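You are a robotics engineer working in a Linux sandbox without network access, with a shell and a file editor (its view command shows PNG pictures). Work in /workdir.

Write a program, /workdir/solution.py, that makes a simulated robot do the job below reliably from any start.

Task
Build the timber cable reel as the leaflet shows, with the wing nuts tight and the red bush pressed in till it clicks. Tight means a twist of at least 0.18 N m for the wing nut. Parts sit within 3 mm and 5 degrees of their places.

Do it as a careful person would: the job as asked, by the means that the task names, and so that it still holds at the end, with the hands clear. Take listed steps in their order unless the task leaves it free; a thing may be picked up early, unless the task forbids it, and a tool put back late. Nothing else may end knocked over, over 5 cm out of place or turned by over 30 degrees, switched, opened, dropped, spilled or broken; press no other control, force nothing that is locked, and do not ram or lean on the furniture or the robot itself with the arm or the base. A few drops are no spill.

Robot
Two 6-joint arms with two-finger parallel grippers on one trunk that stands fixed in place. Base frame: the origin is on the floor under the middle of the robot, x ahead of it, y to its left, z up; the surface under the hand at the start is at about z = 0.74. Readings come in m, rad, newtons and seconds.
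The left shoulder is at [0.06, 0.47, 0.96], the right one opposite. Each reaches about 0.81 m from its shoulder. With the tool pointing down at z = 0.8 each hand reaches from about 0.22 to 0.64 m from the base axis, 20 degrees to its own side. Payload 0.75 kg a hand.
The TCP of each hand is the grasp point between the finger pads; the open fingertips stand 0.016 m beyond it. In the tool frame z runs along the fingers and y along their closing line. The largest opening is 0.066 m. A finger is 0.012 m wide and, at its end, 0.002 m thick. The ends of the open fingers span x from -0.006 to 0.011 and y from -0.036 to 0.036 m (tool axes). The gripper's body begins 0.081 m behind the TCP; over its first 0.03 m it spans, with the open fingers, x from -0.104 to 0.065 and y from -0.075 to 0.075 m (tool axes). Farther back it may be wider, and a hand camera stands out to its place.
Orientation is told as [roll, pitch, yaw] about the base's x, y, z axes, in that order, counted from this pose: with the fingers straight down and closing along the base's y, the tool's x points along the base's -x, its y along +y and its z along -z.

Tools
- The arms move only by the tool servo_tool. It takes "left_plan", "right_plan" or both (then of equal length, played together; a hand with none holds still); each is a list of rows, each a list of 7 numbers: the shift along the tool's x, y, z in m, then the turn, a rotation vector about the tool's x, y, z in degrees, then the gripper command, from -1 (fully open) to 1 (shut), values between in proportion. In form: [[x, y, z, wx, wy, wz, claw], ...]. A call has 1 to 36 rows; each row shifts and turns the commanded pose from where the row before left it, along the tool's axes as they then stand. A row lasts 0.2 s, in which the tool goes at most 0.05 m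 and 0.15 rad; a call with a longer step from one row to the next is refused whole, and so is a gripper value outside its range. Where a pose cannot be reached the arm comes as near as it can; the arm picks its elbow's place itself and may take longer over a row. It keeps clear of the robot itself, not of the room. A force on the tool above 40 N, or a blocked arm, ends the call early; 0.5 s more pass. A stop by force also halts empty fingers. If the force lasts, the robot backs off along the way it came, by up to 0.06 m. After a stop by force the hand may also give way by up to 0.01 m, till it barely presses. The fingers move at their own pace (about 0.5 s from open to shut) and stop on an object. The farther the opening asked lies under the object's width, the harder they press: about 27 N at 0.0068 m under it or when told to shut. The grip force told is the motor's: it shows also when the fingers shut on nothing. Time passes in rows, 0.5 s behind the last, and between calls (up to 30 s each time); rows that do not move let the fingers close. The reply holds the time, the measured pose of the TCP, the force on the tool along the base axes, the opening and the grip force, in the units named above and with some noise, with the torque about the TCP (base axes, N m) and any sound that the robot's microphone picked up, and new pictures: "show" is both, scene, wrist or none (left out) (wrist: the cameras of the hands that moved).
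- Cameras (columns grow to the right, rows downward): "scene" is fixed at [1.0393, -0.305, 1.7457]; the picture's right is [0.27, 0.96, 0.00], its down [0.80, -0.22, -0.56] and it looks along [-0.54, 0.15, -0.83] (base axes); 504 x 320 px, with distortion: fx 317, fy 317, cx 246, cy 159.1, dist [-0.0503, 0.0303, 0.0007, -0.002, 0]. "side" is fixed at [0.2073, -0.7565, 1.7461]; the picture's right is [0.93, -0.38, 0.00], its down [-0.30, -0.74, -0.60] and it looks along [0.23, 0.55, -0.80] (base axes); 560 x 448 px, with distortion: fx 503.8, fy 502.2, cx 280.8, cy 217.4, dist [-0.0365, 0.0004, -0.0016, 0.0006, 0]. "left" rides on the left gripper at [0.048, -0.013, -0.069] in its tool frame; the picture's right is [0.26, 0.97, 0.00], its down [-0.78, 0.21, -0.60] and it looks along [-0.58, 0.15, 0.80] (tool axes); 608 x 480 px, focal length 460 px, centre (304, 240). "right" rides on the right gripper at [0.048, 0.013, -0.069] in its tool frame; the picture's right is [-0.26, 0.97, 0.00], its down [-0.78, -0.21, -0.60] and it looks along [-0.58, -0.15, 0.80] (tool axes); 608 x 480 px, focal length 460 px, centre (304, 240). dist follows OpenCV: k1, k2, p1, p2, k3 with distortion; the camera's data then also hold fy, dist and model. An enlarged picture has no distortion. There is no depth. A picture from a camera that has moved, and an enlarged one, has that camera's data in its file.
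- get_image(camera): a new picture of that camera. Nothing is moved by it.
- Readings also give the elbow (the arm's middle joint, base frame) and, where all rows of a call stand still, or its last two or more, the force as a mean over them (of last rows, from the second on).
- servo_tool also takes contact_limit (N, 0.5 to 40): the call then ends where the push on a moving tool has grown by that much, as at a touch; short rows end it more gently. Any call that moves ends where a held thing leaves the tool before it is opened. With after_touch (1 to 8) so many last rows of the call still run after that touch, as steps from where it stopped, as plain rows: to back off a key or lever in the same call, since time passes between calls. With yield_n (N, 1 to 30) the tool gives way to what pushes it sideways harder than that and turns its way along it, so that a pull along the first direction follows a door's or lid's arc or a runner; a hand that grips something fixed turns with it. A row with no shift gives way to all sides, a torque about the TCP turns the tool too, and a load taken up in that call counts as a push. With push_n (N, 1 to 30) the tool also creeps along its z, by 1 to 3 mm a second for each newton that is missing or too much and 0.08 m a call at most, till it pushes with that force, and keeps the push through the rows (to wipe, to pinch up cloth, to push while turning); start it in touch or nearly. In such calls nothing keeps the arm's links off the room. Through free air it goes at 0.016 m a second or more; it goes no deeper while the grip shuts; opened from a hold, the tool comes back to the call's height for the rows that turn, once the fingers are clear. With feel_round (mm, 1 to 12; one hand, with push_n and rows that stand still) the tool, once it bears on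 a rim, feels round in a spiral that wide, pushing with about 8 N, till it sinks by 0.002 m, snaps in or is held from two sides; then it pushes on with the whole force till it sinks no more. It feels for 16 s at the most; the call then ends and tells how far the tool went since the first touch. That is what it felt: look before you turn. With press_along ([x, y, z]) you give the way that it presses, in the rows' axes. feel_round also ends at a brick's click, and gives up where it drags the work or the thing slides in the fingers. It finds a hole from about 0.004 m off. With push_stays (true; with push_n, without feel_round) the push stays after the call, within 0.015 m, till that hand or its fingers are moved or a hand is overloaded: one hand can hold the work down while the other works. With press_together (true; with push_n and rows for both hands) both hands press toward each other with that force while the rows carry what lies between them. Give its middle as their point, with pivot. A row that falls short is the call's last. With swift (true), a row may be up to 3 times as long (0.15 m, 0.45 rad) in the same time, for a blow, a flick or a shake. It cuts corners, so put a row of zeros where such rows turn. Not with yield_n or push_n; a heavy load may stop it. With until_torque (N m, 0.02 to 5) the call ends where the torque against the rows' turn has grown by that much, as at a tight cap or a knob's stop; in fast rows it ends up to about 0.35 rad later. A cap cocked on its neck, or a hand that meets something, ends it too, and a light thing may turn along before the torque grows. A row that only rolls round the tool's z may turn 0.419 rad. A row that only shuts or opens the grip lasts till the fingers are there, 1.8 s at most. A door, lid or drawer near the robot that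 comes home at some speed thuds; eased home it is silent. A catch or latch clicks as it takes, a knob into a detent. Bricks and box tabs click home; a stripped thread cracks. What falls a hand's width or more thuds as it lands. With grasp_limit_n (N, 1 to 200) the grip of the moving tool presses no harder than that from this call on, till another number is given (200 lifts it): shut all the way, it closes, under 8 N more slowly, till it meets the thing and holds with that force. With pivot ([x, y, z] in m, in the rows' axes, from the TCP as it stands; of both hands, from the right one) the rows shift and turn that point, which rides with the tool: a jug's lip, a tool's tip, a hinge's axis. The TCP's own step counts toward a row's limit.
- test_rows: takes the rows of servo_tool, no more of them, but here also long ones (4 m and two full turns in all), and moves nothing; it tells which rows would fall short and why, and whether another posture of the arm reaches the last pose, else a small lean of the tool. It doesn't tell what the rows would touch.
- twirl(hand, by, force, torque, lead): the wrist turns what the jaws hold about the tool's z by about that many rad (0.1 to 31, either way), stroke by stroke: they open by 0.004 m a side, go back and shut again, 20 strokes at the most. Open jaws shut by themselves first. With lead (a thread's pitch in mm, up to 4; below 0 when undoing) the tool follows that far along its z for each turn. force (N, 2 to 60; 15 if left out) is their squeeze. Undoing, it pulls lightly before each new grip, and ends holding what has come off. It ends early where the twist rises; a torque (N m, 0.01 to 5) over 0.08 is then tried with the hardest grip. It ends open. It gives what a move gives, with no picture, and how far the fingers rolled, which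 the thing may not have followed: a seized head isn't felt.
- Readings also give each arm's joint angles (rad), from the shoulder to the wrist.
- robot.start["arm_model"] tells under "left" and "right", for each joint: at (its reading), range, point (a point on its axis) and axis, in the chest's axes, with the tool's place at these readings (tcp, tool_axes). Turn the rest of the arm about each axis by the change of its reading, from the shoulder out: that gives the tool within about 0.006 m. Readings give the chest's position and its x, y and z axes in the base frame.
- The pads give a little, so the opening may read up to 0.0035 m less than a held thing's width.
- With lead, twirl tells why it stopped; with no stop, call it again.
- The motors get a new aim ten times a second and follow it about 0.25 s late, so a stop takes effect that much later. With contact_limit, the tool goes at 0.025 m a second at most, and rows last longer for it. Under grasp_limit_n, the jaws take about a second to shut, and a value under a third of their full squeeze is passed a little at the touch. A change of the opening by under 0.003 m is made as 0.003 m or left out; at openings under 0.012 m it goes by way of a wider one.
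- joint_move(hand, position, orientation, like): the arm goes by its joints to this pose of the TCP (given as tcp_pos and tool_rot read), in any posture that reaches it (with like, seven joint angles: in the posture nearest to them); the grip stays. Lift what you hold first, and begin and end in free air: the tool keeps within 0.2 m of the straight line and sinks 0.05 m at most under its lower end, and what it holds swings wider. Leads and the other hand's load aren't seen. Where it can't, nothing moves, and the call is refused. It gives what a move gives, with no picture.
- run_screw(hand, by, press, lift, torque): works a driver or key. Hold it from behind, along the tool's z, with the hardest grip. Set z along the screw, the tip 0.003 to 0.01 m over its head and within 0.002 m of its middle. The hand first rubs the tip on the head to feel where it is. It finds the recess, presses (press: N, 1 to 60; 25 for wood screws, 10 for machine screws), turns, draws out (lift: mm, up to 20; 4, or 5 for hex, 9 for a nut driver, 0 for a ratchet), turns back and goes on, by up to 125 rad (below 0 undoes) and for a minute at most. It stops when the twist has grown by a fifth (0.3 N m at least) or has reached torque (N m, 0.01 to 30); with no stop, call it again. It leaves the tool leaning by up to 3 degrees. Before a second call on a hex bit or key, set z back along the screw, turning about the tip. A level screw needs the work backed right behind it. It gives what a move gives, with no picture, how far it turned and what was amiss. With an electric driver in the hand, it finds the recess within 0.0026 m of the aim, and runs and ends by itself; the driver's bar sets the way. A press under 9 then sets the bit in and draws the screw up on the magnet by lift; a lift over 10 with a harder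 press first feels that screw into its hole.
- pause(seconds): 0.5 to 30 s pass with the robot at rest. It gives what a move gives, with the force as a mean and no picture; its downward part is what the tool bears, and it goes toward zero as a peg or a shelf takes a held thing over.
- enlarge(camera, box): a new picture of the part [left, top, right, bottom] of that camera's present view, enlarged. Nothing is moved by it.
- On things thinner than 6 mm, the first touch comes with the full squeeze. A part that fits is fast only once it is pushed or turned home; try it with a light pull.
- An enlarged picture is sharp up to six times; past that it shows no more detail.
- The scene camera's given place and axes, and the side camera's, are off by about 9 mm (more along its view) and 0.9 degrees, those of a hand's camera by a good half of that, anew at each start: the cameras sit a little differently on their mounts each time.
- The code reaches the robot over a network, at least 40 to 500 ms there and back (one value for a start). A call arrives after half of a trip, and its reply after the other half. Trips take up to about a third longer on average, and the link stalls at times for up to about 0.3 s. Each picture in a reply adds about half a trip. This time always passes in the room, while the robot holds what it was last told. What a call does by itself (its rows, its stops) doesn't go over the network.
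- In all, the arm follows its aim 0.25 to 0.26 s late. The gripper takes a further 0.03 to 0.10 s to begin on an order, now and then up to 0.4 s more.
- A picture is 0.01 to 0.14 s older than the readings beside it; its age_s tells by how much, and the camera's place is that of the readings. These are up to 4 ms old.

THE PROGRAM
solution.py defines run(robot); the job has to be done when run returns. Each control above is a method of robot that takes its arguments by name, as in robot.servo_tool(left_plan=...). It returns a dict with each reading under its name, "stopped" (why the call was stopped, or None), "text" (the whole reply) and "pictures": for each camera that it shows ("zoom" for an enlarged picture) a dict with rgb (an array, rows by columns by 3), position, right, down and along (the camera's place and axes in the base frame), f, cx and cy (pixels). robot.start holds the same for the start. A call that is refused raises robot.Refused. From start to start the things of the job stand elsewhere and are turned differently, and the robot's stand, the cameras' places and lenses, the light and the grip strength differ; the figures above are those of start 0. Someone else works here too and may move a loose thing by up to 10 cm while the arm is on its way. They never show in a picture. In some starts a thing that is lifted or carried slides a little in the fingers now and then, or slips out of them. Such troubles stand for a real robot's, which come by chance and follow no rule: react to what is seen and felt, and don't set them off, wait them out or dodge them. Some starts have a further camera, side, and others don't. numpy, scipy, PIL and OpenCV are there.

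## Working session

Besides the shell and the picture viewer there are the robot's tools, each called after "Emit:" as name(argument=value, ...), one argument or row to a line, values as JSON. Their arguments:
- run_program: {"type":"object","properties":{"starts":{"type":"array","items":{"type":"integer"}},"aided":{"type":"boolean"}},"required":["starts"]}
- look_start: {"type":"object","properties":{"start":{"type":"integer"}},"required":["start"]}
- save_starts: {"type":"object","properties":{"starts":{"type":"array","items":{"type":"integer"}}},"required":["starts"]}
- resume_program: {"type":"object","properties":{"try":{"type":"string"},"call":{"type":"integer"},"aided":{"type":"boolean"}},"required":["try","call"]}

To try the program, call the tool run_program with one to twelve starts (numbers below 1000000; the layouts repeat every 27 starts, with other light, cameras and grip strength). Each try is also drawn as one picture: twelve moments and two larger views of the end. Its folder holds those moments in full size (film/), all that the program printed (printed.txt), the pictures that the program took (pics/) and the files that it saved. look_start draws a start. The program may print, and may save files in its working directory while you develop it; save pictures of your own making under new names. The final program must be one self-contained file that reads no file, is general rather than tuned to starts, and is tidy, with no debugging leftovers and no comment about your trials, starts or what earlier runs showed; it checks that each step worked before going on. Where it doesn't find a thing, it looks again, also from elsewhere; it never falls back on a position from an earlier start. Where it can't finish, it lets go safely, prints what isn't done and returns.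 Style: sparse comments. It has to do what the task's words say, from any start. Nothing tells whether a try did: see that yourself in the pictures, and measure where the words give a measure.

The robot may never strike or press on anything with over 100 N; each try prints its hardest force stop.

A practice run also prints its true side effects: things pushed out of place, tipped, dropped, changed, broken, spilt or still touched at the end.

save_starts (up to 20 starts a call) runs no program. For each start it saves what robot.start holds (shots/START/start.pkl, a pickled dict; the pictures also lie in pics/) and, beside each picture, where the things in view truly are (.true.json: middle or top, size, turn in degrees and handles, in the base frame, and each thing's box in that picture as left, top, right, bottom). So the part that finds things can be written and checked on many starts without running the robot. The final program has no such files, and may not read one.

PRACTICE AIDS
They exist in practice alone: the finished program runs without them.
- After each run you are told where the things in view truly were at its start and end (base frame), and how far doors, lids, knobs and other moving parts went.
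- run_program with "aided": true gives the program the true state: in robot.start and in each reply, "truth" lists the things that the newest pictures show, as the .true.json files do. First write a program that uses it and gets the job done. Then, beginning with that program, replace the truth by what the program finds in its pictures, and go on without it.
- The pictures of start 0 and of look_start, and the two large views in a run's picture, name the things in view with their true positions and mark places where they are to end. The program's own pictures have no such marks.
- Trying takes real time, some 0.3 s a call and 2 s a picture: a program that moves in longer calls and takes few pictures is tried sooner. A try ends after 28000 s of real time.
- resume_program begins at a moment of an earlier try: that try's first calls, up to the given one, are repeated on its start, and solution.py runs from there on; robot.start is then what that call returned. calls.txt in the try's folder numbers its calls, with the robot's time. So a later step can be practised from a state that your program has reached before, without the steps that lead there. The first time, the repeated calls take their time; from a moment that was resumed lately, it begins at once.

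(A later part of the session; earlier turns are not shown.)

```bash
cd /workdir; cat src/e_calib.py src/f_site.py
```

```text
# ---------------------------------------------------------------- calibration

ERROR_SPREAD = np.r_[np.full(6, 0.035), 3.5 * MM, 3.5 * MM, 9 * MM, np.full(3, 0.008), 0.002, 0.004, 0.006, 0.006]
LOOSE = [0.05, 0.05, 0.02, 0.06, 0.06, 0.1]


def in_wood(view):
    """The view with only the wood showing."""
    plain = copy.copy(view)
    plain.soft, plain.grains = np.repeat(3 * blur(view.hue('wood'), 1.5)[..., None], 3, 2), {}
    return plain


def rough_lower(view, T, reach):
    """The lower flange from a guess within reach, by a camera whose pose is not trusted."""
    plain = in_wood(view)
    T = best_pose([plain], OUTLINE, [T], square(reach, 5 * MM), 5)[1]
    T = Fit([plain], OUTLINE, T, [0.05, 0.05, 0.015, 0.04, 0.04, 0.01], (20, 10, 5)).T
    T = Fit([view], RIM, T, LOOSE, (5, 3, 2)).T
    turns = [best_pose([view], LOWER, [T @ flat(0, 0, 0, a)], np.zeros((1, 3)), 3) for a in np.arange(-45, 45, 2) * DEG]
    U = max(turns, key=first)[1]
    starts = [(U @ flat(0, 0, 0, a), reaches) for a in (0, -0.04, 0.04) for reaches in ((3, 2, 2), (10, 6, 4, 2.5, 2))]
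    return max((Fit([view], LOWER, U, LOOSE, reaches) for U, reaches in starts), key=lambda fit: fit.share)


class Calibration:
    """Works out the errors of both arms' readings from their sightings of the lower flange."""

    def __init__(self, arms, flange):
        self.arms, self.flange, self.sightings, self.tips = arms, flange, {}, {}

    def add(self, view, T):
        if not self.sightings:
            self.flange = flat(T[0, 3], T[1, 3], BENCH, yaw_of(T))
        self.sightings[view] = inv(view.camera) @ T

    def add_fingers(self, views):
        """Notes in which directions the camera has its own open fingertips."""
        view, arm = copy.copy(views[0]), views[0].arm
        view.soft, view.grains = np.median([view.soft for view in views[:9]], axis=0), {}
        view.camera, view.open, axes = arm.lens, view.inside(), arm.lens[:3, :3]
        ranges = [pose(axes[:, 2] * d * MM) for d in range(-30, 31, 3)]
        T = best_pose([view], FINGER_EDGES, ranges, square(13 * MM, 0.7 * MM) @ axes.T, 3)[1]
        fit = Fit([view], FINGER_EDGES, T, ERROR_SPREAD[6:12], (8, 5, 3, 2), axes=axes, prior=np.eye(4), pivot=view.eye)
        log('  fingers', round(fit.share, 2), fit.seen, at(inv(arm.lens) @ inv(fit.T) @ arm.lens) * 1e3)
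        if fit.share > 0.7:
            self.tips[arm] = unit(put(inv(arm.lens) @ fit.T, FINGER_TIPS))

    def misses(self, arms):
        out = []
        for view, seen in self.sightings.items():
            if view.arm in arms:
                T = view.arm.true(view.q, view.load) @ view.arm.mount() @ seen
                d = gap(T @ flat(0, 0, PLY), self.flange @ flat(0, 0, PLY))
                d[5] = wrap(d[5], np.pi / 4)
                out.append(d / np.array([0.4 * MM, 0.4 * MM, 0.5 * MM, 0.004, 0.004, 0.005]))
        return np.array(out)

    def solve(self):
        """Only both arms together tell how each is turned about its base."""
        arms = [arm for arm in self.arms if any(view.arm is arm for view in self.sightings)]

        def residuals(p):
            for k, arm in enumerate(arms):
                arm.error = p[3 + 16 * k:19 + 16 * k].copy()
            self.flange = flat(p[0], p[1], BENCH, p[2])
            tips = [(unit(put(inv(arm.mount()), FINGER_TIPS)) - self.tips[arm]).ravel() / 0.002 for arm in self.tips]
            return np.concatenate(tips + [arm.error / ERROR_SPREAD for arm in arms] + [self.misses(arms).ravel()])

        start = np.concatenate([self.flange[:2, 3], [yaw_of(self.flange)]] + [arm.error for arm in arms])
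        scale = np.concatenate([np.full(3, 0.01)] + [ERROR_SPREAD] * len(arms))
        if arms:
            residuals(least_squares(residuals, start, x_scale=scale, loss='soft_l1', f_scale=3, ftol=1e-4, max_nfev=20).x)

    def revise(self, views):
        """Fits the flange anew in each picture, beginning where all of them together put it."""
        for view in views:
            view.refresh()
        trials = [[Fit([view], LOWER, self.flange @ flat(0, 0, 0, turn), LOOSE, (5, 3, 2, 2)) for view in views]
                  for turn in (0, np.pi / 4)]
        turned = int(np.argmax([sum(fit.share for fit in fits) for fits in trials]))
        self.flange = self.flange @ flat(0, 0, 0, turned * np.pi / 4)
        for view, fit in zip(views, trials[turned]):
            self.sightings.pop(view, None)
            view.shed()
            if fit.share > 0.68 and fit.seen > 150:
                self.sightings[view] = inv(view.camera) @ fit.T

    def stations(self, arm, room, count, seed):
        """Postures to see the flange from that together tell most about the arm's errors."""
        rng, found, target = np.random.default_rng(seed), [], at(self.flange) + Z * 0.03
        for _ in range(4000):
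            R = rot(np.r_[rng.normal(size=2) * 0.45, 0]) @ downward(rng.uniform(-np.pi, np.pi))
            T = arm.viewpoint(target, R, rng.uniform(0.27, 0.42), 130)
            steep = unit(at(T @ arm.lens) - target)[2] > 0.68 and R[2, 2] < -0.6
            q = arm.solve(T, 0.08) if steep and T[2, 3] > 0.97 and 0.24 < T[0, 3] < 0.56 else None
            if len(found) == 70:
                break
            if q is not None and room.cost(T, OPENING) == 0:
                _, axes, points = arm.chain(q)
                found.append((q, np.vstack([np.cross(axes, target - points).T / MM, axes.T / 0.008])))
        known, chosen = np.diag(np.r_[np.full(6, 0.035), 0.03, 0.03, 1e-4, 1e-3, 1e-3, 0.1] ** -2.0), []
        for _ in range(min(count, len(found))):
            gains = [np.c_[J, np.diag([1 / MM] * 3 + [125] * 3)] for _, J in found]
            best = int(np.argmax([np.linalg.slogdet(known + J.T @ J)[1] for J in gains]))
            known += gains[best].T @ gains[best]
            chosen.append(found.pop(best)[0])
        chosen.sort(key=lambda q: q[5], reverse=bool(arm.q[5] > 0))
        return chosen


# ---------------------------------------------------------------- finding parts

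WORK_LOW, WORK_HIGH = np.array([0.14, -0.84]), np.array([0.9, 0.76])


class Part:
    """A loose part and where it was seen."""

    def __init__(self, kind, T, rest, score=1.0):
        self.kind, self.T, self.rest, self.score = kind, T, rest, score
        self.failed, self.hops, self.begun = [], 0, None

    @property
    def middle(self):
        return put(self.T, self.kind.middle)

    @property
    def support(self):
        return (self.T @ inv(self.rest.T))[2, 3]

    def variants(self):
        """Its pose, turned and rocked as far as an outline seen from above leaves open."""
        middle = pose(self.kind.middle)
        rocked = [self.T @ middle @ pose(R=rot(rock)) for rock in self.rest.rocks]
        return [nudge(T, np.r_[np.zeros(5), yaw]) @ inv(middle) for T in rocked for yaw in self.rest.play]

    def seated(self, seen, support):
        """The resting pose on that support which is nearest to a seen pose."""
        R = seen[:3, :3] @ self.rest.T[:3, :3].T
        T = flat(0, 0, support, np.arctan2(R[1, 0] - R[0, 1], R[0, 0] + R[1, 1])) @ self.rest.T
        return moved(T, (put(seen, self.kind.middle) - put(T, self.kind.middle)) * (1, 1, 0))


def from_above(view, image, low, cell, size, z):
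    """The image laid on the level z, with rows along x and columns along y."""
    R, t = view.camera[:3, :3].T, np.r_[low, z] - view.eye
    K = np.array([[view.f, 0, view.centre[0]], [0, view.f, view.centre[1]], [0, 0, 1]])
    H = K @ R @ np.stack([Y * cell, X * cell, t], 1)
    rows, columns = np.ogrid[:size[0], :size[1]]
    ahead = H[2, 0] * columns + H[2, 1] * rows + H[2, 2] > 0.02
    laid = cv2.warpPerspective(image, H, (int(size[1]), int(size[0])), flags=cv2.INTER_LINEAR | cv2.WARP_INVERSE_MAP)
    return laid * (ahead[..., None] if laid.ndim == 3 else ahead)


def outline_matches(view, kind, rest, support, window=None, count=6):
    """Poses at which a top of this outline is brighter than what lies round it."""
    cell, z = np.clip(rest.extent / 16, 1 * MM, 3 * MM), support + rest.level
    reach = 1.25 * (view.eye[2] - z)
    border = view.on_level(np.array([(0, 0), (1, 0), (0, 1), (1, 1)]) * view.size, z)[:, :2]
    low = np.max([WORK_LOW, view.eye[:2] - reach, border.min(0) - kind.radius] + ([window[0]] if window else []), 0)
    high = np.min([WORK_HIGH, view.eye[:2] + reach, border.max(0) + kind.radius] + ([window[1]] if window else []), 0)
    size = ((high - low) / cell).astype(int)
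    if size.min() < 20:
        return []
    bright = np.log(view.rgb.max(2).astype(np.float32) + 12)
    laid = blur(from_above(view, blur(bright, max(0.5, 0.4 * cell * view.f / reach)), low, cell, size, z), 0.7)
    slope = np.stack([cv2.Sobel(laid, cv2.CV_32F, *d, scale=0.125) for d in ((0, 1), (1, 0))], -1)
    shown = cv2.erode(from_above(view, view.open, low, cell, size, z).astype(np.float32), np.ones((3, 3)))
    slope = blur(slope * (shown / (np.linalg.norm(slope, axis=2) + 0.03))[..., None], 0.9)
    half = int(rest.extent / cell) + 2
    scores = []
    for yaw in rest.yaws:
        R = rot(Z * yaw)
        kernel = np.zeros((2 * half + 1, 2 * half + 1, 2), np.float32)
        spots = np.round((rest.outline.points @ R.T)[:, :2] / cell).astype(int) + half
        np.add.at(kernel, tuple(spots.T), (np.cross(Z, rest.outline.along) @ R.T)[:, :2] / len(spots))
        scores.append(sum(cv2.filter2D(slope[..., k], -1, kernel[..., k], borderType=cv2.BORDER_CONSTANT) for k in (0, 1)))
    best = np.max(scores, axis=0)
    peaks = np.argwhere((best > 0.33) & (best == cv2.dilate(best, np.ones((half + 1,) * 2))))
    peaks = sorted(map(tuple, peaks), key=lambda peak: -best[peak])[:count]
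    return [(flat(*(low + np.array(peak) * cell), support, rest.yaws[np.argmax([s[peak] for s in scores])]) @ rest.T,
             float(best[peak])) for peak in peaks]


def wooden_discs(view):
    """Middles of the flanges without a blue hub, for a camera whose pose is only roughly known."""
    cell = 8 * MM
    size = ((WORK_HIGH - WORK_LOW) / cell).astype(int)
    wood, blue, shown = (from_above(view, blur(mask, 1.5), WORK_LOW, cell, size, BENCH + PLY).astype(np.float32)
                         for mask in (view.hue('wood'), view.hue('blue'), view.open))
    radii = np.hypot(*np.ogrid[-20:21, -20:21]) * cell

    def share(mask, zone):
        kernel = (zone / zone.sum()).astype(np.float32)
        return cv2.filter2D(mask, -1, kernel) / np.maximum(cv2.filter2D(shown, -1, kernel), 0.6)

    score = share(wood, radii < 0.112) - share(wood, (radii > 0.13) & (radii < 0.16)) - 10 * share(blue, radii < 0.06)
    peaks = np.argwhere((score > 0.55) & (score == cv2.dilate(score, np.ones((25, 25)))))
    return [(score[tuple(peak)], flat(*(WORK_LOW + peak * cell), BENCH)) for peak in peaks]


def has_colour(view, kind, rest, T):
    """Whether the top of the part, at that pose, has the colour that it should."""
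    top = rest.outline.points + np.cross(Z, rest.outline.along) * min(rest.extent / 9, 3 * MM) + Z * rest.level
    points = put(T @ inv(rest.T), top)
    uv = view.project(points[view.shows(points)])
    if len(uv) < 0.5 * len(points):
        return False
    if kind is UPPER:
        hub = view.project(put(T, polygon(16.5 * MM, 31 * MM, 20)))
        return sample(view.hue('blue'), hub).mean() > 0.3
    wood, pale, red, blue = (sample(view.hue(name), uv) for name in ('wood', 'pale', 'red', 'blue'))
    return {'wood': np.maximum(wood, pale).mean() > 0.6, 'red': red.mean() > 0.6,
            'steel': (wood + red + blue).mean() < 0.5}[kind.colour]


def find_parts(views, kind, rests, supports, window=None, others=()):
    """The parts of that kind in the pictures, the surest first."""
    found = []
    for view in views:
        for rest, support in itertools.product(rests, supports):
            for T, match in outline_matches(view, kind, rest, support, window, kind.count + 2):
                if has_colour(view, kind, rest, T):
                    T = best_pose([view], kind.shape, Part(kind, T, rest).variants(), square(2 * MM, 1 * MM), 2, others)[1]
                    fit = Fit([view], kind.shape, T, [4 * MM, 4 * MM, 3 * MM, 0.015, 0.015, 0.1], (5, 3, 2), others)
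                    part = Part(kind, fit.T, rest, match * fit.share)
                    part.T = part.seated(fit.T, support)
                    found += [part] * (part.score > 0.3 and fit.seen > 20)
        view.shed()
    parts, apart = [], min(kind.radius, 16 * MM) * 1.1
    for part in sorted(found, key=lambda part: -part.score):
        twin = next((other for other in parts if norm((other.middle - part.middle)[:2]) < apart), None)
        if twin is None:
            parts.append(part)
        elif twin.rest is part.rest and norm(twin.middle - part.middle) < 6 * MM:
            twin.score += 0.15 * part.score
    return sorted(parts, key=lambda part: -part.score)


# ---------------------------------------------------------------- the bench and what stands on it

CELL = 2 * MM
TRUNK_EDGE = np.array([0.189, 0.854])
GRID = np.round((WORK_HIGH - WORK_LOW) / CELL).astype(int)
CELLS = np.stack(np.meshgrid(*(WORK_LOW[k] + np.arange(GRID[k]) * CELL for k in (0, 1)), indexing='ij'), -1)
RACK_FLOOR, RACK_TOP, BOARD_TOP = 6 * MM, 20 * MM, 8 * MM
RACK = Shape(1).bulk(box((-93, 93), (-111, 111), (0, 6))).bulk(box((-79, 79), (-96, 96), (0, 20)))
BOARD = Shape(1).bulk(box((-24, 81), (-111, 111), (0, 8)))
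for across in (-0.09, -0.03, 0.03, 0.09):
    BOARD.bulk(cylinder(7 * MM, 0, 15.5 * MM) + Y * across).bulk(cylinder(3 * MM, 0, 14.5 * MM) + (0.06, across, 0))


def cell_of(points):
    index = np.minimum(np.maximum((np.asarray(points)[..., :2] - WORK_LOW) / CELL + 0.5, 0), GRID - 1).astype(int)
    return index[..., 0], index[..., 1]


def grown(image, radius):
    n = 2 * int(round(radius / CELL)) + 1
    return cv2.dilate(image, cv2.getStructuringElement(cv2.MORPH_ELLIPSE, (n, n)))


def depth_in(mask):
    return cv2.distanceTransform(mask.astype(np.uint8), cv2.DIST_L2, 5) * CELL


def largest(mask):
    count, labels, stats, _ = cv2.connectedComponentsWithStats(mask.astype(np.uint8))
    return labels == 1 + np.argmax(stats[1:, 4]) if count > 1 else mask


def distance_to(point):
    return np.linalg.norm(CELLS - point[:2], axis=2)


def paint(things):
    """The height over the bench of (shape, pose) pairs."""
    heights = np.zeros(GRID, np.float32)
    hulls = [put(T, hull) for shape, T in things for hull in shape.hulls]
    for hull in sorted(hulls, key=lambda hull: hull[:, 2].max()):
        outline = np.round((hull[:, 1::-1] - WORK_LOW[::-1]) / CELL * 16).astype(np.int32)
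        cv2.fillConvexPoly(heights, cv2.convexHull(outline), float(hull[:, 2].max() - BENCH), shift=4)
    return heights


class Bench:
    """Where the bench top was seen, and how high the leaflet stands."""

    def __init__(self):
        self.plain, self.tints = np.zeros(GRID), {}

    def laid(self, view):
        colours = from_above(view, blur(view.rgb, 1.5), WORK_LOW, CELL, GRID, BENCH)
        near = distance_to(view.eye) < 1.3 * (view.eye[2] - BENCH)
        r, g, b = np.moveaxis(np.log(blur(colours, 1.0) + 4), 2, 0)
        return np.stack([g - r, g - b], -1), g, near & (from_above(view, view.open, WORK_LOW, CELL, GRID, BENCH) > 0.99)

    def learn_tint(self, views, flange):
        """The bench's colour for one camera, from round the lower flange."""
        ring = np.abs(distance_to(at(flange)) - 0.145) < 0.012
        samples = np.vstack([tint[ring & shown] for tint, _, shown in map(self.laid, views)])
        counts = [(np.abs(samples - tint).max(1) < 0.03).sum() for tint in samples[::50]]
        self.tints[views[0].arm] = samples[::50][np.argmax(counts)]

    def add(self, view):
        tint, light, shown = self.laid(view)
        off = np.abs(tint - self.tints[view.arm]).max(2)
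        if (shown & (off < 0.05)).sum() > 1500:
            light = light - np.median(light[shown & (off < 0.05)])
            self.plain += shown & (off < 0.06) & (light > -0.55) & (light < 0.35)

    def top(self, footprints):
        """The cells that are bench, given those on which known things stand."""
        known = (self.plain > 0) | (grown(footprints.astype(np.uint8), 10 * MM) > 0)
        return largest(depth_in(depth_in(~known) < 6 * MM) > 10 * MM)

    @staticmethod
    def leaflet(top):
        """The leaflet leans back from the front of the large notch that it hides in the bench top."""
        flanked = (np.cumsum(top, axis=1) > 0) & (np.cumsum(top[:, ::-1], axis=1) > 0)[:, ::-1]
        core = largest(depth_in(~top & flanked & (CELLS[..., 0] > 0.4)) > 30 * MM).astype(np.uint8)
        if core.any():
            cv2.fillConvexPoly(core, cv2.convexHull(cv2.findNonZero(core)), 1)
        notch = (grown(core, 28 * MM) > 0) | (grown(core, 46 * MM) > 0) & ~top
        return np.minimum(np.cumsum(np.cumsum(notch, axis=0) > 0, axis=0) * CELL * 3.5, 0.34).astype(np.float32) * (notch | ~top)


class Room:
    """The room that a hand has above a map of heights."""

    def __init__(self, heights):
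        self.layers = {margin: grown(heights, margin * MM) + BENCH for margin in (2, 6, 10, 20)}

    def over(self, points, margin):
        return float((points[:, 2] - self.layers[margin][cell_of(points)]).min())

    def cost(self, T, opening):
        """How tight it is for the hand at T; infinite where it would touch."""
        tips, body = hand_at(T, opening)
        if self.over(tips, 2) < -0.4 * MM or self.over(body, 6) < 3 * MM:
            return np.inf
        return (0.8 * (self.over(tips, 6) < -0.4 * MM) + 0.2 * (self.over(tips, 10) < -0.4 * MM)
                + 0.6 * (self.over(body, 10) < 8 * MM) + 0.2 * (self.over(body, 20) < 14 * MM))


def meets_trunk(T, opening, margin=0.0):
    return T[0, 3] < 0.46 and (np.vstack(hand_at(T, opening))[:, ::2] < TRUNK_EDGE + margin).all(1).any()


def hand_at(T, opening):
    return (put(T, np.vstack(fingers(FINGER_SKIN, opening))),
            put(T, np.vstack([PALM_SKIN] + fingers(KNUCKLE_SKIN, opening))))
```

```bash
cd /workdir; cat src/g_hands.py
```

```text
# ---------------------------------------------------------------- handling

BACK = pose((0, 0, -45 * MM))
TURNS = np.arange(0, 360, 15) * DEG
UPPER_SEAT = flat(0, 0, DECK - PLY)
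DECK_SHAPE = upper_flange().shape
for rod in RODS:
    rod_end(DECK_SHAPE, rod, PLY + 4 * MM, ROD_TOP - DECK + PLY)


class Lost(Trouble):
    """A part is not where it was thought to be."""

    def __init__(self, part, place):
        super().__init__('the %s was lost from sight' % part.kind.name)
        self.part, self.place = part, place


class Moved(Trouble):
    """The reel is not where it was thought to be."""

    def __init__(self):
        super().__init__('the reel was lost from sight')


class Workplace:
    """What stands on the bench, and the moves of the hands among it."""

    def __init__(self, robot):
        self.robot = robot
        self.right, self.left = self.arms = [Arm(robot, 'right'), Arm(robot, 'left')]
        self.bench, self.top, self.reel = Bench(), None, None
        self.ground = np.where(CELLS[..., 0] < 0.62, 0.16, 0.36).astype(np.float32)
        self.loose, self.built, self.views = [], [], []
        self.misses = 0

    @property
    def decked(self):
        return any(kind is UPPER for kind, _ in self.built)

    def things(self, without=None):
        loose = [(part.kind.shape, part.T) for part in self.loose if part is not without and part is not self.right.part]
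        return loose + [(kind.shape, self.reel @ seat) for kind, seat in self.built]

    def heights(self, without=None):
        reel = [] if self.reel is None else [(LOWER, self.reel)]
        return np.maximum(self.ground, paint(reel + self.things(without)))

    def final_heights(self, without=None):
        """The heights once the upper flange is on."""
        things = [(part.kind.shape, part.T) for part in self.loose if part is not without and part.kind in SMALL]
        return np.maximum(self.ground, paint(things + [(DECK_SHAPE, self.reel @ UPPER_SEAT)]))

    def access(self, arm, room, T, opening):
        """What it costs the arm to work at T; infinite where it cannot."""
        q = arm.solve(T, -0.035)
        if q is None:
            return np.inf
        cost = (np.arccos(np.clip(-T[2, 2], -1, 1)) ** 2 + 3 * max(0.55 - q[4], 0) + max(abs(q[3]) - 1.2, 0)
                + 0.02 * q[5] ** 2 + 4 * max(abs(q[5]) - 2.4, 0) + 3 * max(2.05 - arm.rest - q[2], 0)
                + 30 * max(q[1] + 0.1 - arm.limits[1, 1], 0) + room.cost(T, opening))
        if cost == np.inf or any(arm.solve(U, -0.035) is None for U in (T @ BACK, moved(T, Z * 0.035))):
            return np.inf
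        if any(meets_trunk(arm.chain(q)[0] @ back, opening, 4 * MM) for back in (np.eye(4), BACK)):
            return np.inf
        return cost if room.cost(T @ BACK, opening) < np.inf else np.inf

    def route(self, arm, goal, margin):
        """Joint readings that take the hand, and what it holds, over everything to the goal; or None."""
        room, start, end = Room(self.heights(arm.part)), arm.tool, arm.solve(goal, -0.06)
        cargo = np.zeros((1, 3)) if arm.part is None else put(arm.held, arm.part.kind.skin)
        opening = max(arm.width, arm.opening)

        def clearance(q, margin):
            T = arm.true(q)
            return room.over(np.vstack(hand_at(T, opening) + (put(T, cargo),)), margin)

        for height in [] if end is None else min(start[2, 3], goal[2, 3]) + np.arange(0, 0.33, 0.025):
            with contextlib.suppress(Trouble):
                up, down = arm.rise(start, height), arm.rise(goal, height)
                middle = arm.across(up[-1] if up else arm.q, down[-1] if down else end)
                drawn_in = [(q, min(clearance(foot, 2), 0)) for foot, path in ((arm.q, up), (end, down)) for q in path
                            if norm((at(arm.true(q)) - at(arm.true(foot)))[:2]) > 5 * MM]
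                if all(clearance(q, margin) > 0.8 * margin * MM for q in [up[-1] if up else arm.q] + middle):
                    if all(clearance(q, 2) > least for q, least in drawn_in) and not any(
                            meets_trunk(arm.chain(q)[0], opening, margin * MM / 2) for q in middle[:-1]):
                        return up + middle + down[-2::-1] + [end] * bool(down)

    def go(self, arm, goal, beside=False, **options):
        if not beside:
            self.park(self.left if arm is self.right else self.right)
        for _ in range(2):
            path = self.route(arm, goal, 20) or self.route(arm, goal, 10)
            if path is None:
                raise Trouble('the %s hand finds no free way' % arm.side)
            if arm.follow(path, **options):
                return
            self.check_hold(arm)
            if arm.reply['stopped']:
                break
        raise Trouble('the %s arm was stopped on its way' % arm.side)

    def park(self, arm):
        if not arm.parked:
            self.go(arm, pose((0.2, -0.62 * arm.mirror, 1.03), downward(0.0)), beside=True)
            arm.parked = True

    def view_of(self, arm, target, distance, turn=0.0, lean=-0.3, **options):
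        """A picture of the target from about that far above it, or None if the arm cannot get one."""
        room, choices = Room(self.heights(arm.part) + 0.03), []
        for yaw, pitch in itertools.product((0, 0.5, -0.5, 1.1, -1.1), np.arange(-0.4, 0.9, 0.2)):
            T = arm.viewpoint(target, downward(bearing(target - arm.base) + turn + yaw, pitch), distance, 150)
            if arm.solve(T, 0.03) is not None and room.cost(T, OPENING) == 0:
                choices.append((abs(yaw) * 0.4 + abs(pitch - lean), T))
        if not choices:
            return None
        arm.opening = OPENING if arm.part is None else 0
        self.go(arm, min(choices, key=first)[1], rest=1, show='wrist', **options)
        return arm.look()

    def see(self, view, part, reach=10 * MM):
        """The part's pose as this picture has it, or None."""
        kind, others = part.kind, self.things(part)
        guess = best_pose([view], kind.shape, part.variants(), square(reach, max(1.2 * MM, reach / 10)), 3, others)[1]
        guess = best_pose([view], kind.shape, [guess], square(reach / 8, reach / 24), 2, others)[1]
        tilt = 0.008 if part.rest is kind.rests[0] else 0.1
        spread = [5 * MM, 5 * MM, 5 * MM, tilt, tilt, 0.01 if kind.is_round and tilt < 0.01 else 0.15]
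        towards = unit(view.eye - part.middle)
        fits = [Fit([view], kind.shape, moved(guess, towards * d * MM), spread, (9, 5, 3, 2), others, pivot=kind.middle)
                for d in (0, -5, 5)]
        fit = max(fits, key=lambda fit: fit.share)
        log('  see', kind.name, round(fit.share, 2), fit.seen, gap(fit.T, part.T) * 1e3)
        snap('see', view, [(kind.shape, fit.T)], others)
        if fit.share > 0.5 and fit.seen > 25:
            return ranged(fit.T, part.T, kind.grasps[0].contact, view.eye, np.array([1, 1, 1.2 * MM]))

    def see_reel(self, view, held=(), reach=6 * MM):
        """The reel's pose as this picture has it, or None."""
        shape, seat = (DECK_SHAPE, UPPER_SEAT) if self.decked else (LOWER, np.eye(4))
        others = [thing for thing in self.things(view.arm.part) if thing[0] is not UPPER.shape or not self.decked]
        others += list(held)
        guess = best_pose([view], shape, [self.reel @ seat], square(reach, max(1.5 * MM, reach / 12)), 3, others)[1]
        fits = [Fit([view], shape, T, [4 * MM, 4 * MM, 3 * MM, 0.006, 0.006, 0.03], (8, 5, 3, 2), others, pivot=Z * PLY)
                for T in (guess, self.reel @ seat)]
        fit = max(fits, key=lambda fit: fit.share)
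        log('  reel', round(fit.share, 2), fit.seen, gap(fit.T, self.reel @ seat) * 1e3)
        snap('reel', view, [(shape, fit.T)] + list(held), others)
        unmoved = fit.seen > 40 and norm(at(fit.T) - at(self.reel @ seat)) < 3 * MM
        return fit.T @ inv(seat) if fit.share > (0.55 if unmoved else 0.68) and fit.seen > 15 else None

    def see_held(self, arm, view):
        """Finds how the part lies in the fingers: as it was taken, slid down or turned."""
        self.check_hold(arm)
        kind, contact, axes = arm.part.kind, arm.grasp.contact, view.tool[:3, :3]
        shape, known, closing = kind.close_up, view.tool @ arm.held, axes[:, 1]
        down, expected = unit(np.cross(closing, np.cross(closing, Z))), max(len(view.edges(shape, known)[0]), 16)
        spread = np.array([2 * MM, 0.8 * MM, 3 * MM, 0.012, 0.012, 0.015])
        spread[3::2] += 0.1 * np.abs(arm.held[::2, 2]) * (kind is NUT)

        def best_fit(starts, play):
            fits = [Fit([view], shape, T, spread + np.eye(6)[4] * play, (12, 7, 4, 2.5), axes=axes, pivot=contact, blunt=2)
                    for T in starts]
            return max(((fit.share * min(1.2 * fit.seen / expected, 1), fit.T) for fit in fits), key=first)

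        slides = np.array([down * s + axes[:, 0] * x for s in np.arange(0, 20, 1.5) for x in (-1.5, 0, 1.5)]) * MM
        straight = best_fit([known, best_pose([view], shape, [known], slides, 4)[1]], 0)
        turns = [nudge(known @ pose(contact), np.r_[0, 0, 0, closing * a * DEG]) @ pose(-contact)
                 for a in np.r_[-24:-4:4, -4:4:2, 4:25:4]]
        turns = [best_pose([view], shape, [T], square(15 * MM, 1.5 * MM) @ axes[:, [0, 2, 1]].T, 4) for T in turns]
        turned = best_fit([T for _, T in [straight] + sorted(turns, key=first)[-3:]], 0.03)
        score, found = turned if turned[0] > straight[0] + (0.16 if kind is not NUT else 0.08) else straight
        slid = (put(found, contact) - put(known, contact)) @ down
        prior, upright = moved(known, down * slid * (slid > 3 * MM)), abs(gap(found, known)[3:] @ closing) < 0.075
        if upright:
            found = Fit([view], shape, found, spread, (5, 3), axes=axes, prior=prior, pivot=contact, blunt=6).T
        found = ranged(found, prior, contact, view.eye, np.array([1.5, 1, 2.5]) * MM, axes)
        log('  held', [round(straight[0], 2), round(turned[0], 2)], expected, gap(inv(view.tool) @ found @ pose(contact), arm.held @ pose(contact)) * 1e3)
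        snap('held', view, [(shape, found)], (), arm)
        if score > (0.4 if upright else 0.58):
            arm.held = inv(view.tool) @ found
        return kind.shape, view.tool @ arm.held

    def check_hold(self, arm):
        if arm.part is not None and not -5 * MM < arm.width - arm.grasp.width < 2 * MM:
            part, place = arm.part, at(arm.tool)
            log('  width', arm.width)
            if arm.width > 2 * MM:
                raise Trouble('the %s sits badly in the fingers' % part.kind.name)
            arm.part, arm.load = None, 0.0
            raise Lost(part, place)

    def hold_on(self, part, seen, grasp):
        """The tool's pose for that grasp, and whether the fingertips then stand on the part's support."""
        resting = part.seated(seen, part.support)
        rolled = rotvec(seen[:3, :3] @ resting[:3, :3].T)
        goal = nudge(seen @ pose(grasp.contact), np.r_[0, 0, 0, -0.4 * rolled]) @ pose(-grasp.contact) @ grasp.T
        tips = put(goal, np.vstack(fingers(FINGER, grasp.opening)))
        lowest = tips[tips[:, 2].argmin()]
        floor = BENCH + self.heights(part)[cell_of(lowest)] + put(seen, part.kind.middle)[2] - part.middle[2]
        return moved(goal, Z * max(floor - lowest[2], 0)), lowest[2] < floor + 1.5 * MM

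    def pick(self, arm, part, grasp):
        kind = part.kind
        log('pick', arm.side, kind.name, at(part.T) * 1e3, 'tilt', round(grasp.tilt / DEG), 'q', arm.solve(part.T @ grasp.T))
        part.failed.append(grasp)
        arm.opening = grasp.opening
        self.go(arm, part.T @ grasp.T @ BACK, rest=1, show='wrist')
        seen = self.see(arm.look(), part)
        seen = self.see(arm.look(), part, 25 * MM) if seen is None else seen
        if seen is None:
            raise Lost(part, part.middle)
        goal, flush = self.hold_on(part, seen, grasp)
        part.T = part.seated(seen, part.support)
        arm.glide(goal @ pose((0, 0, -10 * MM)), 0.018)
        arm.settle(goal @ pose((0, 0, -10 * MM)), within=1.3 * MM, upright=3 * MM, tries=3)
        if flush:
            arm.touch_down(goal)
        else:
            arm.glide(goal, 0.01)
            arm.settle(goal, within=1.3 * MM, upright=min(1.2 * MM + kind.radius / 40, 2.5 * MM), tries=4)
        miss = gap(arm.tool, goal)
        if norm(miss[:3]) > 5 * MM:
            raise Trouble('the fingers do not get round the %s' % kind.name)
        arm.opening = 0
        arm.send([np.zeros(6)] * 2)
        contact = put(inv(arm.tool) @ seen, grasp.contact) * (1, 0, 1)
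        R = (inv(arm.tool) @ seen)[:3, :3]
        R = R if kind is NUT else swing(R @ grasp.T[:3, 1], Y) @ R
        arm.part, arm.grasp, arm.held = part, grasp, pose(contact - R @ grasp.contact, R)
        log('  grip', round(arm.width * 1e3, 1), arm.reply[arm.side + '_grasp_force'], miss * 1e3)
        if not -grasp.give - 0.3 * MM * (len(part.failed) - 1) < arm.width - grasp.width < 1.7 * MM:
            arm.part = None
            raise Trouble('the fingers missed the %s' % kind.name)
        lifted = arm.raised(arm.tool, arm.tool[2, 3] + 0.03)
        arm.load = kind.weight
        arm.glide(lifted, 0.012)
        self.check_hold(arm)

    def let_go(self, arm, room=6 * MM):
        """Opens the fingers and draws them back; gives the pose that the part had."""
        T, start = arm.tool @ arm.held, arm.tool
        arm.grip(min(arm.grasp.width + 2 * room, OPENING))
        arm.part, arm.load = None, 0.0
        arm.glide(arm.raised(start @ BACK, 0), 0.015)
        return T

    def resting(self, arm, room, goal):
        """The tool's pose that rests the held part at the goal, raised where the fingertips reach lower."""
        tool = goal @ inv(arm.held)
        return moved(tool, Z * np.clip(-room.over(hand_at(tool, arm.grasp.opening)[0], 2), 0, 5 * MM))

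    def set_down(self, arm, goal, rest):
        part, room = arm.part, Room(self.heights(arm.part))
        log('set', arm.side, at(goal) * 1e3, 'q', arm.solve(goal @ inv(arm.held)))
        self.go(arm, arm.raised(moved(goal @ inv(arm.held), Z * 0.03), 0), rest=1, show='wrist')
        self.see_held(arm, arm.look())
        tool = self.resting(arm, room, goal)
        if room.over(np.vstack(hand_at(tool, arm.width)), 2) < -2 * MM:
            raise Trouble('the %s has turned in the fingers' % part.kind.name)
        arm.glide(moved(tool, Z * 7 * MM), 0.015)
        arm.settle(moved(tool, Z * 7 * MM), within=3 * MM, upright=3 * MM, tries=2)
        arm.touch_down(tool)
        self.check_hold(arm)
        part.rest, part.failed = rest, []
        part.T = part.seated(self.let_go(arm), (goal @ inv(rest.T))[2, 3])

    def spots(self, part, arms, taken=None, count=16):
        """Free places for the part within reach of those arms, with their costs."""
        heights, radius = self.heights(part), part.rest.extent if part.kind is not TUBE else 0.013
        if part.kind in SMALL and taken is None:
            heights = np.maximum(heights, self.final_heights(part))
        allowed = self.top & (True if taken is None else ~taken)
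        on_board = allowed & (np.abs(heights - BOARD_TOP) < 0.5 * MM) & (part.kind in SMALL)
        free, levels = np.maximum(depth_in(allowed & (heights == 0)), depth_in(on_board)), on_board * BOARD_TOP
        cost = 25 * np.maximum(radius + 0.035 - free, 0) + 6 * np.maximum(0.1 - depth_in(heights < 0.06), 0)
        cost[free < radius + 0.008] = np.inf
        if self.decked and part.kind in (WASHER, NUT):
            deck = (np.abs(distance_to(at(self.reel)) - 0.099) < CELL) & (grown(heights, 0.028) < DECK + 3 * MM)
            cost[deck], levels[deck] = 0, DECK
        rank = cost + 8 * np.maximum(0.28 - CELLS[..., 0], 0)
        for arm in arms:
            span = distance_to(arm.base)
            rank += (10 if arm is self.right else 5) * np.maximum(span - 0.5, 0) + 5 * np.maximum(0.4 - span, 0)
            rank[span > 0.75] = np.inf
        found = []
        while len(found) < count and rank.min() < np.inf:
            best = np.unravel_index(rank.argmin(), rank.shape)
            found.append((float(cost[best] + rank[best]) / 2, np.r_[CELLS[best], BENCH + levels[best]]))
            rank[distance_to(CELLS[best]) < 0.03] = np.inf
        return found

    def takes(self, arm, room, part, grasps):
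        costs = [(self.access(arm, room, part.T @ grasp.T, grasp.opening) + grasp.cost + 2 * part.failed.count(grasp), grasp)
                 for grasp in grasps]
        return sorted((pair for pair in costs if pair[0] < np.inf), key=first)

    def best_move(self, arm, room, part, grasps, goals, leaning=1.65, opening=None, onward=None):
        """The cost, grasp and goal of the easiest way to take the part to one of the (cost, pose) goals."""
        choices, later = [], {}
        for cost, grasp in self.takes(arm, room, part, grasps):
            for k, (more, goal) in enumerate(goals):
                tilt = np.arccos(np.clip(-goal[2, :3] @ grasp.T[:3, 2], -1, 1))
                choices += [(cost + more + tilt ** 2, cost + more, grasp, goal, k)] * bool(tilt < leaning)
        best = np.inf, None, None
        for least, cost, grasp, goal, k in sorted(choices, key=first)[:8000]:
            if least > best[0] - 0.25 or len(later) > 24 and best[0] < 6:
                break
            if least + later.get(k, 0) < best[0]:
                cost += self.access(arm, room, goal @ grasp.T, opening or grasp.opening)
                if cost < best[0] and onward and k not in later:
                    later[k] = onward(goal)
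                if cost + later.get(k, 0) < best[0]:
                    best = cost + later.get(k, 0), grasp, goal
        return best

    def plan_shift(self, part, use=None, taken=None):
        """The best way to move the part off the taken cells, or else to where its use costs least."""
        kind, room, plans = part.kind, Room(self.heights(part)), []
        steep = [grasp for grasp in kind.grasps if grasp.tilt < 1.1]

        def onward(rest, goal):
            there = Part(kind, goal, rest)
            if rest is part.rest and norm(there.middle - part.middle) < 0.02 and norm(gap(goal, part.T)[3:]) < 0.5:
                return np.inf
            cost = use(room, there)[0] if use and rest is kind.rests[0] else np.inf
            if cost < 3:
                return 0.8 * cost
            arms = [self.right] if rest is kind.rests[0] and taken is None else self.arms
            again = min([cost for arm in arms for cost, _ in self.takes(arm, room, there, steep)] + [np.inf])
            return 0.8 * min(cost, again + (3 + part.hops) * bool(use and rest is kind.rests[0]))

        for arm in self.arms:
            if norm((part.middle - arm.base)[:2]) < 0.8:
                spots = self.spots(part, {arm, self.right} if taken is None else {arm}, taken)
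                for rest in {kind.rests[0], part.rest}:
                    extra = (rest is not kind.rests[0]) * (2.5 + part.hops) + 0.6 * (arm is self.left)
                    goals = [(cost + extra, flat(*spot, yaw) @ rest.T) for cost, spot in spots for yaw in TURNS]
                    cost, grasp, goal = self.best_move(arm, room, part, kind.grasps, goals,
                                                       onward=functools.partial(onward, rest))
                    plans += [(cost, arm, grasp, goal, rest)] * bool(cost < np.inf)
        log('shift', part.kind.name, [(plan[1].side, round(float(plan[0]), 2)) for plan in plans])
        return min(plans, key=first)[1:] if plans else None

    def shift(self, part, use=None, taken=None):
        """Moves the part to a better place. False if there is no way to."""
        plan = self.plan_shift(part, use, taken)
        if plan:
            arm, grasp, goal, rest = plan
            self.pick(arm, part, grasp)
            self.set_down(arm, goal, rest)
            part.hops += 1
        return bool(plan)

    def free_hemmed_in(self):
        """Moves a small part that the finished reel would make hard to get at. False if there is none."""
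        def effort(part, heights):
            room = Room(heights)
            return min([cost for arm in self.arms for cost, _ in self.takes(arm, room, part, part.kind.grasps)] + [9])

        for part in self.loose:
            if part.kind in SMALL and part.hops + len(part.failed) < 2:
                later = effort(part, self.final_heights(part))
                if later > 2.2 and effort(part, self.heights(part)) < later - 1 and self.shift(part):
                    return True
        return False
```

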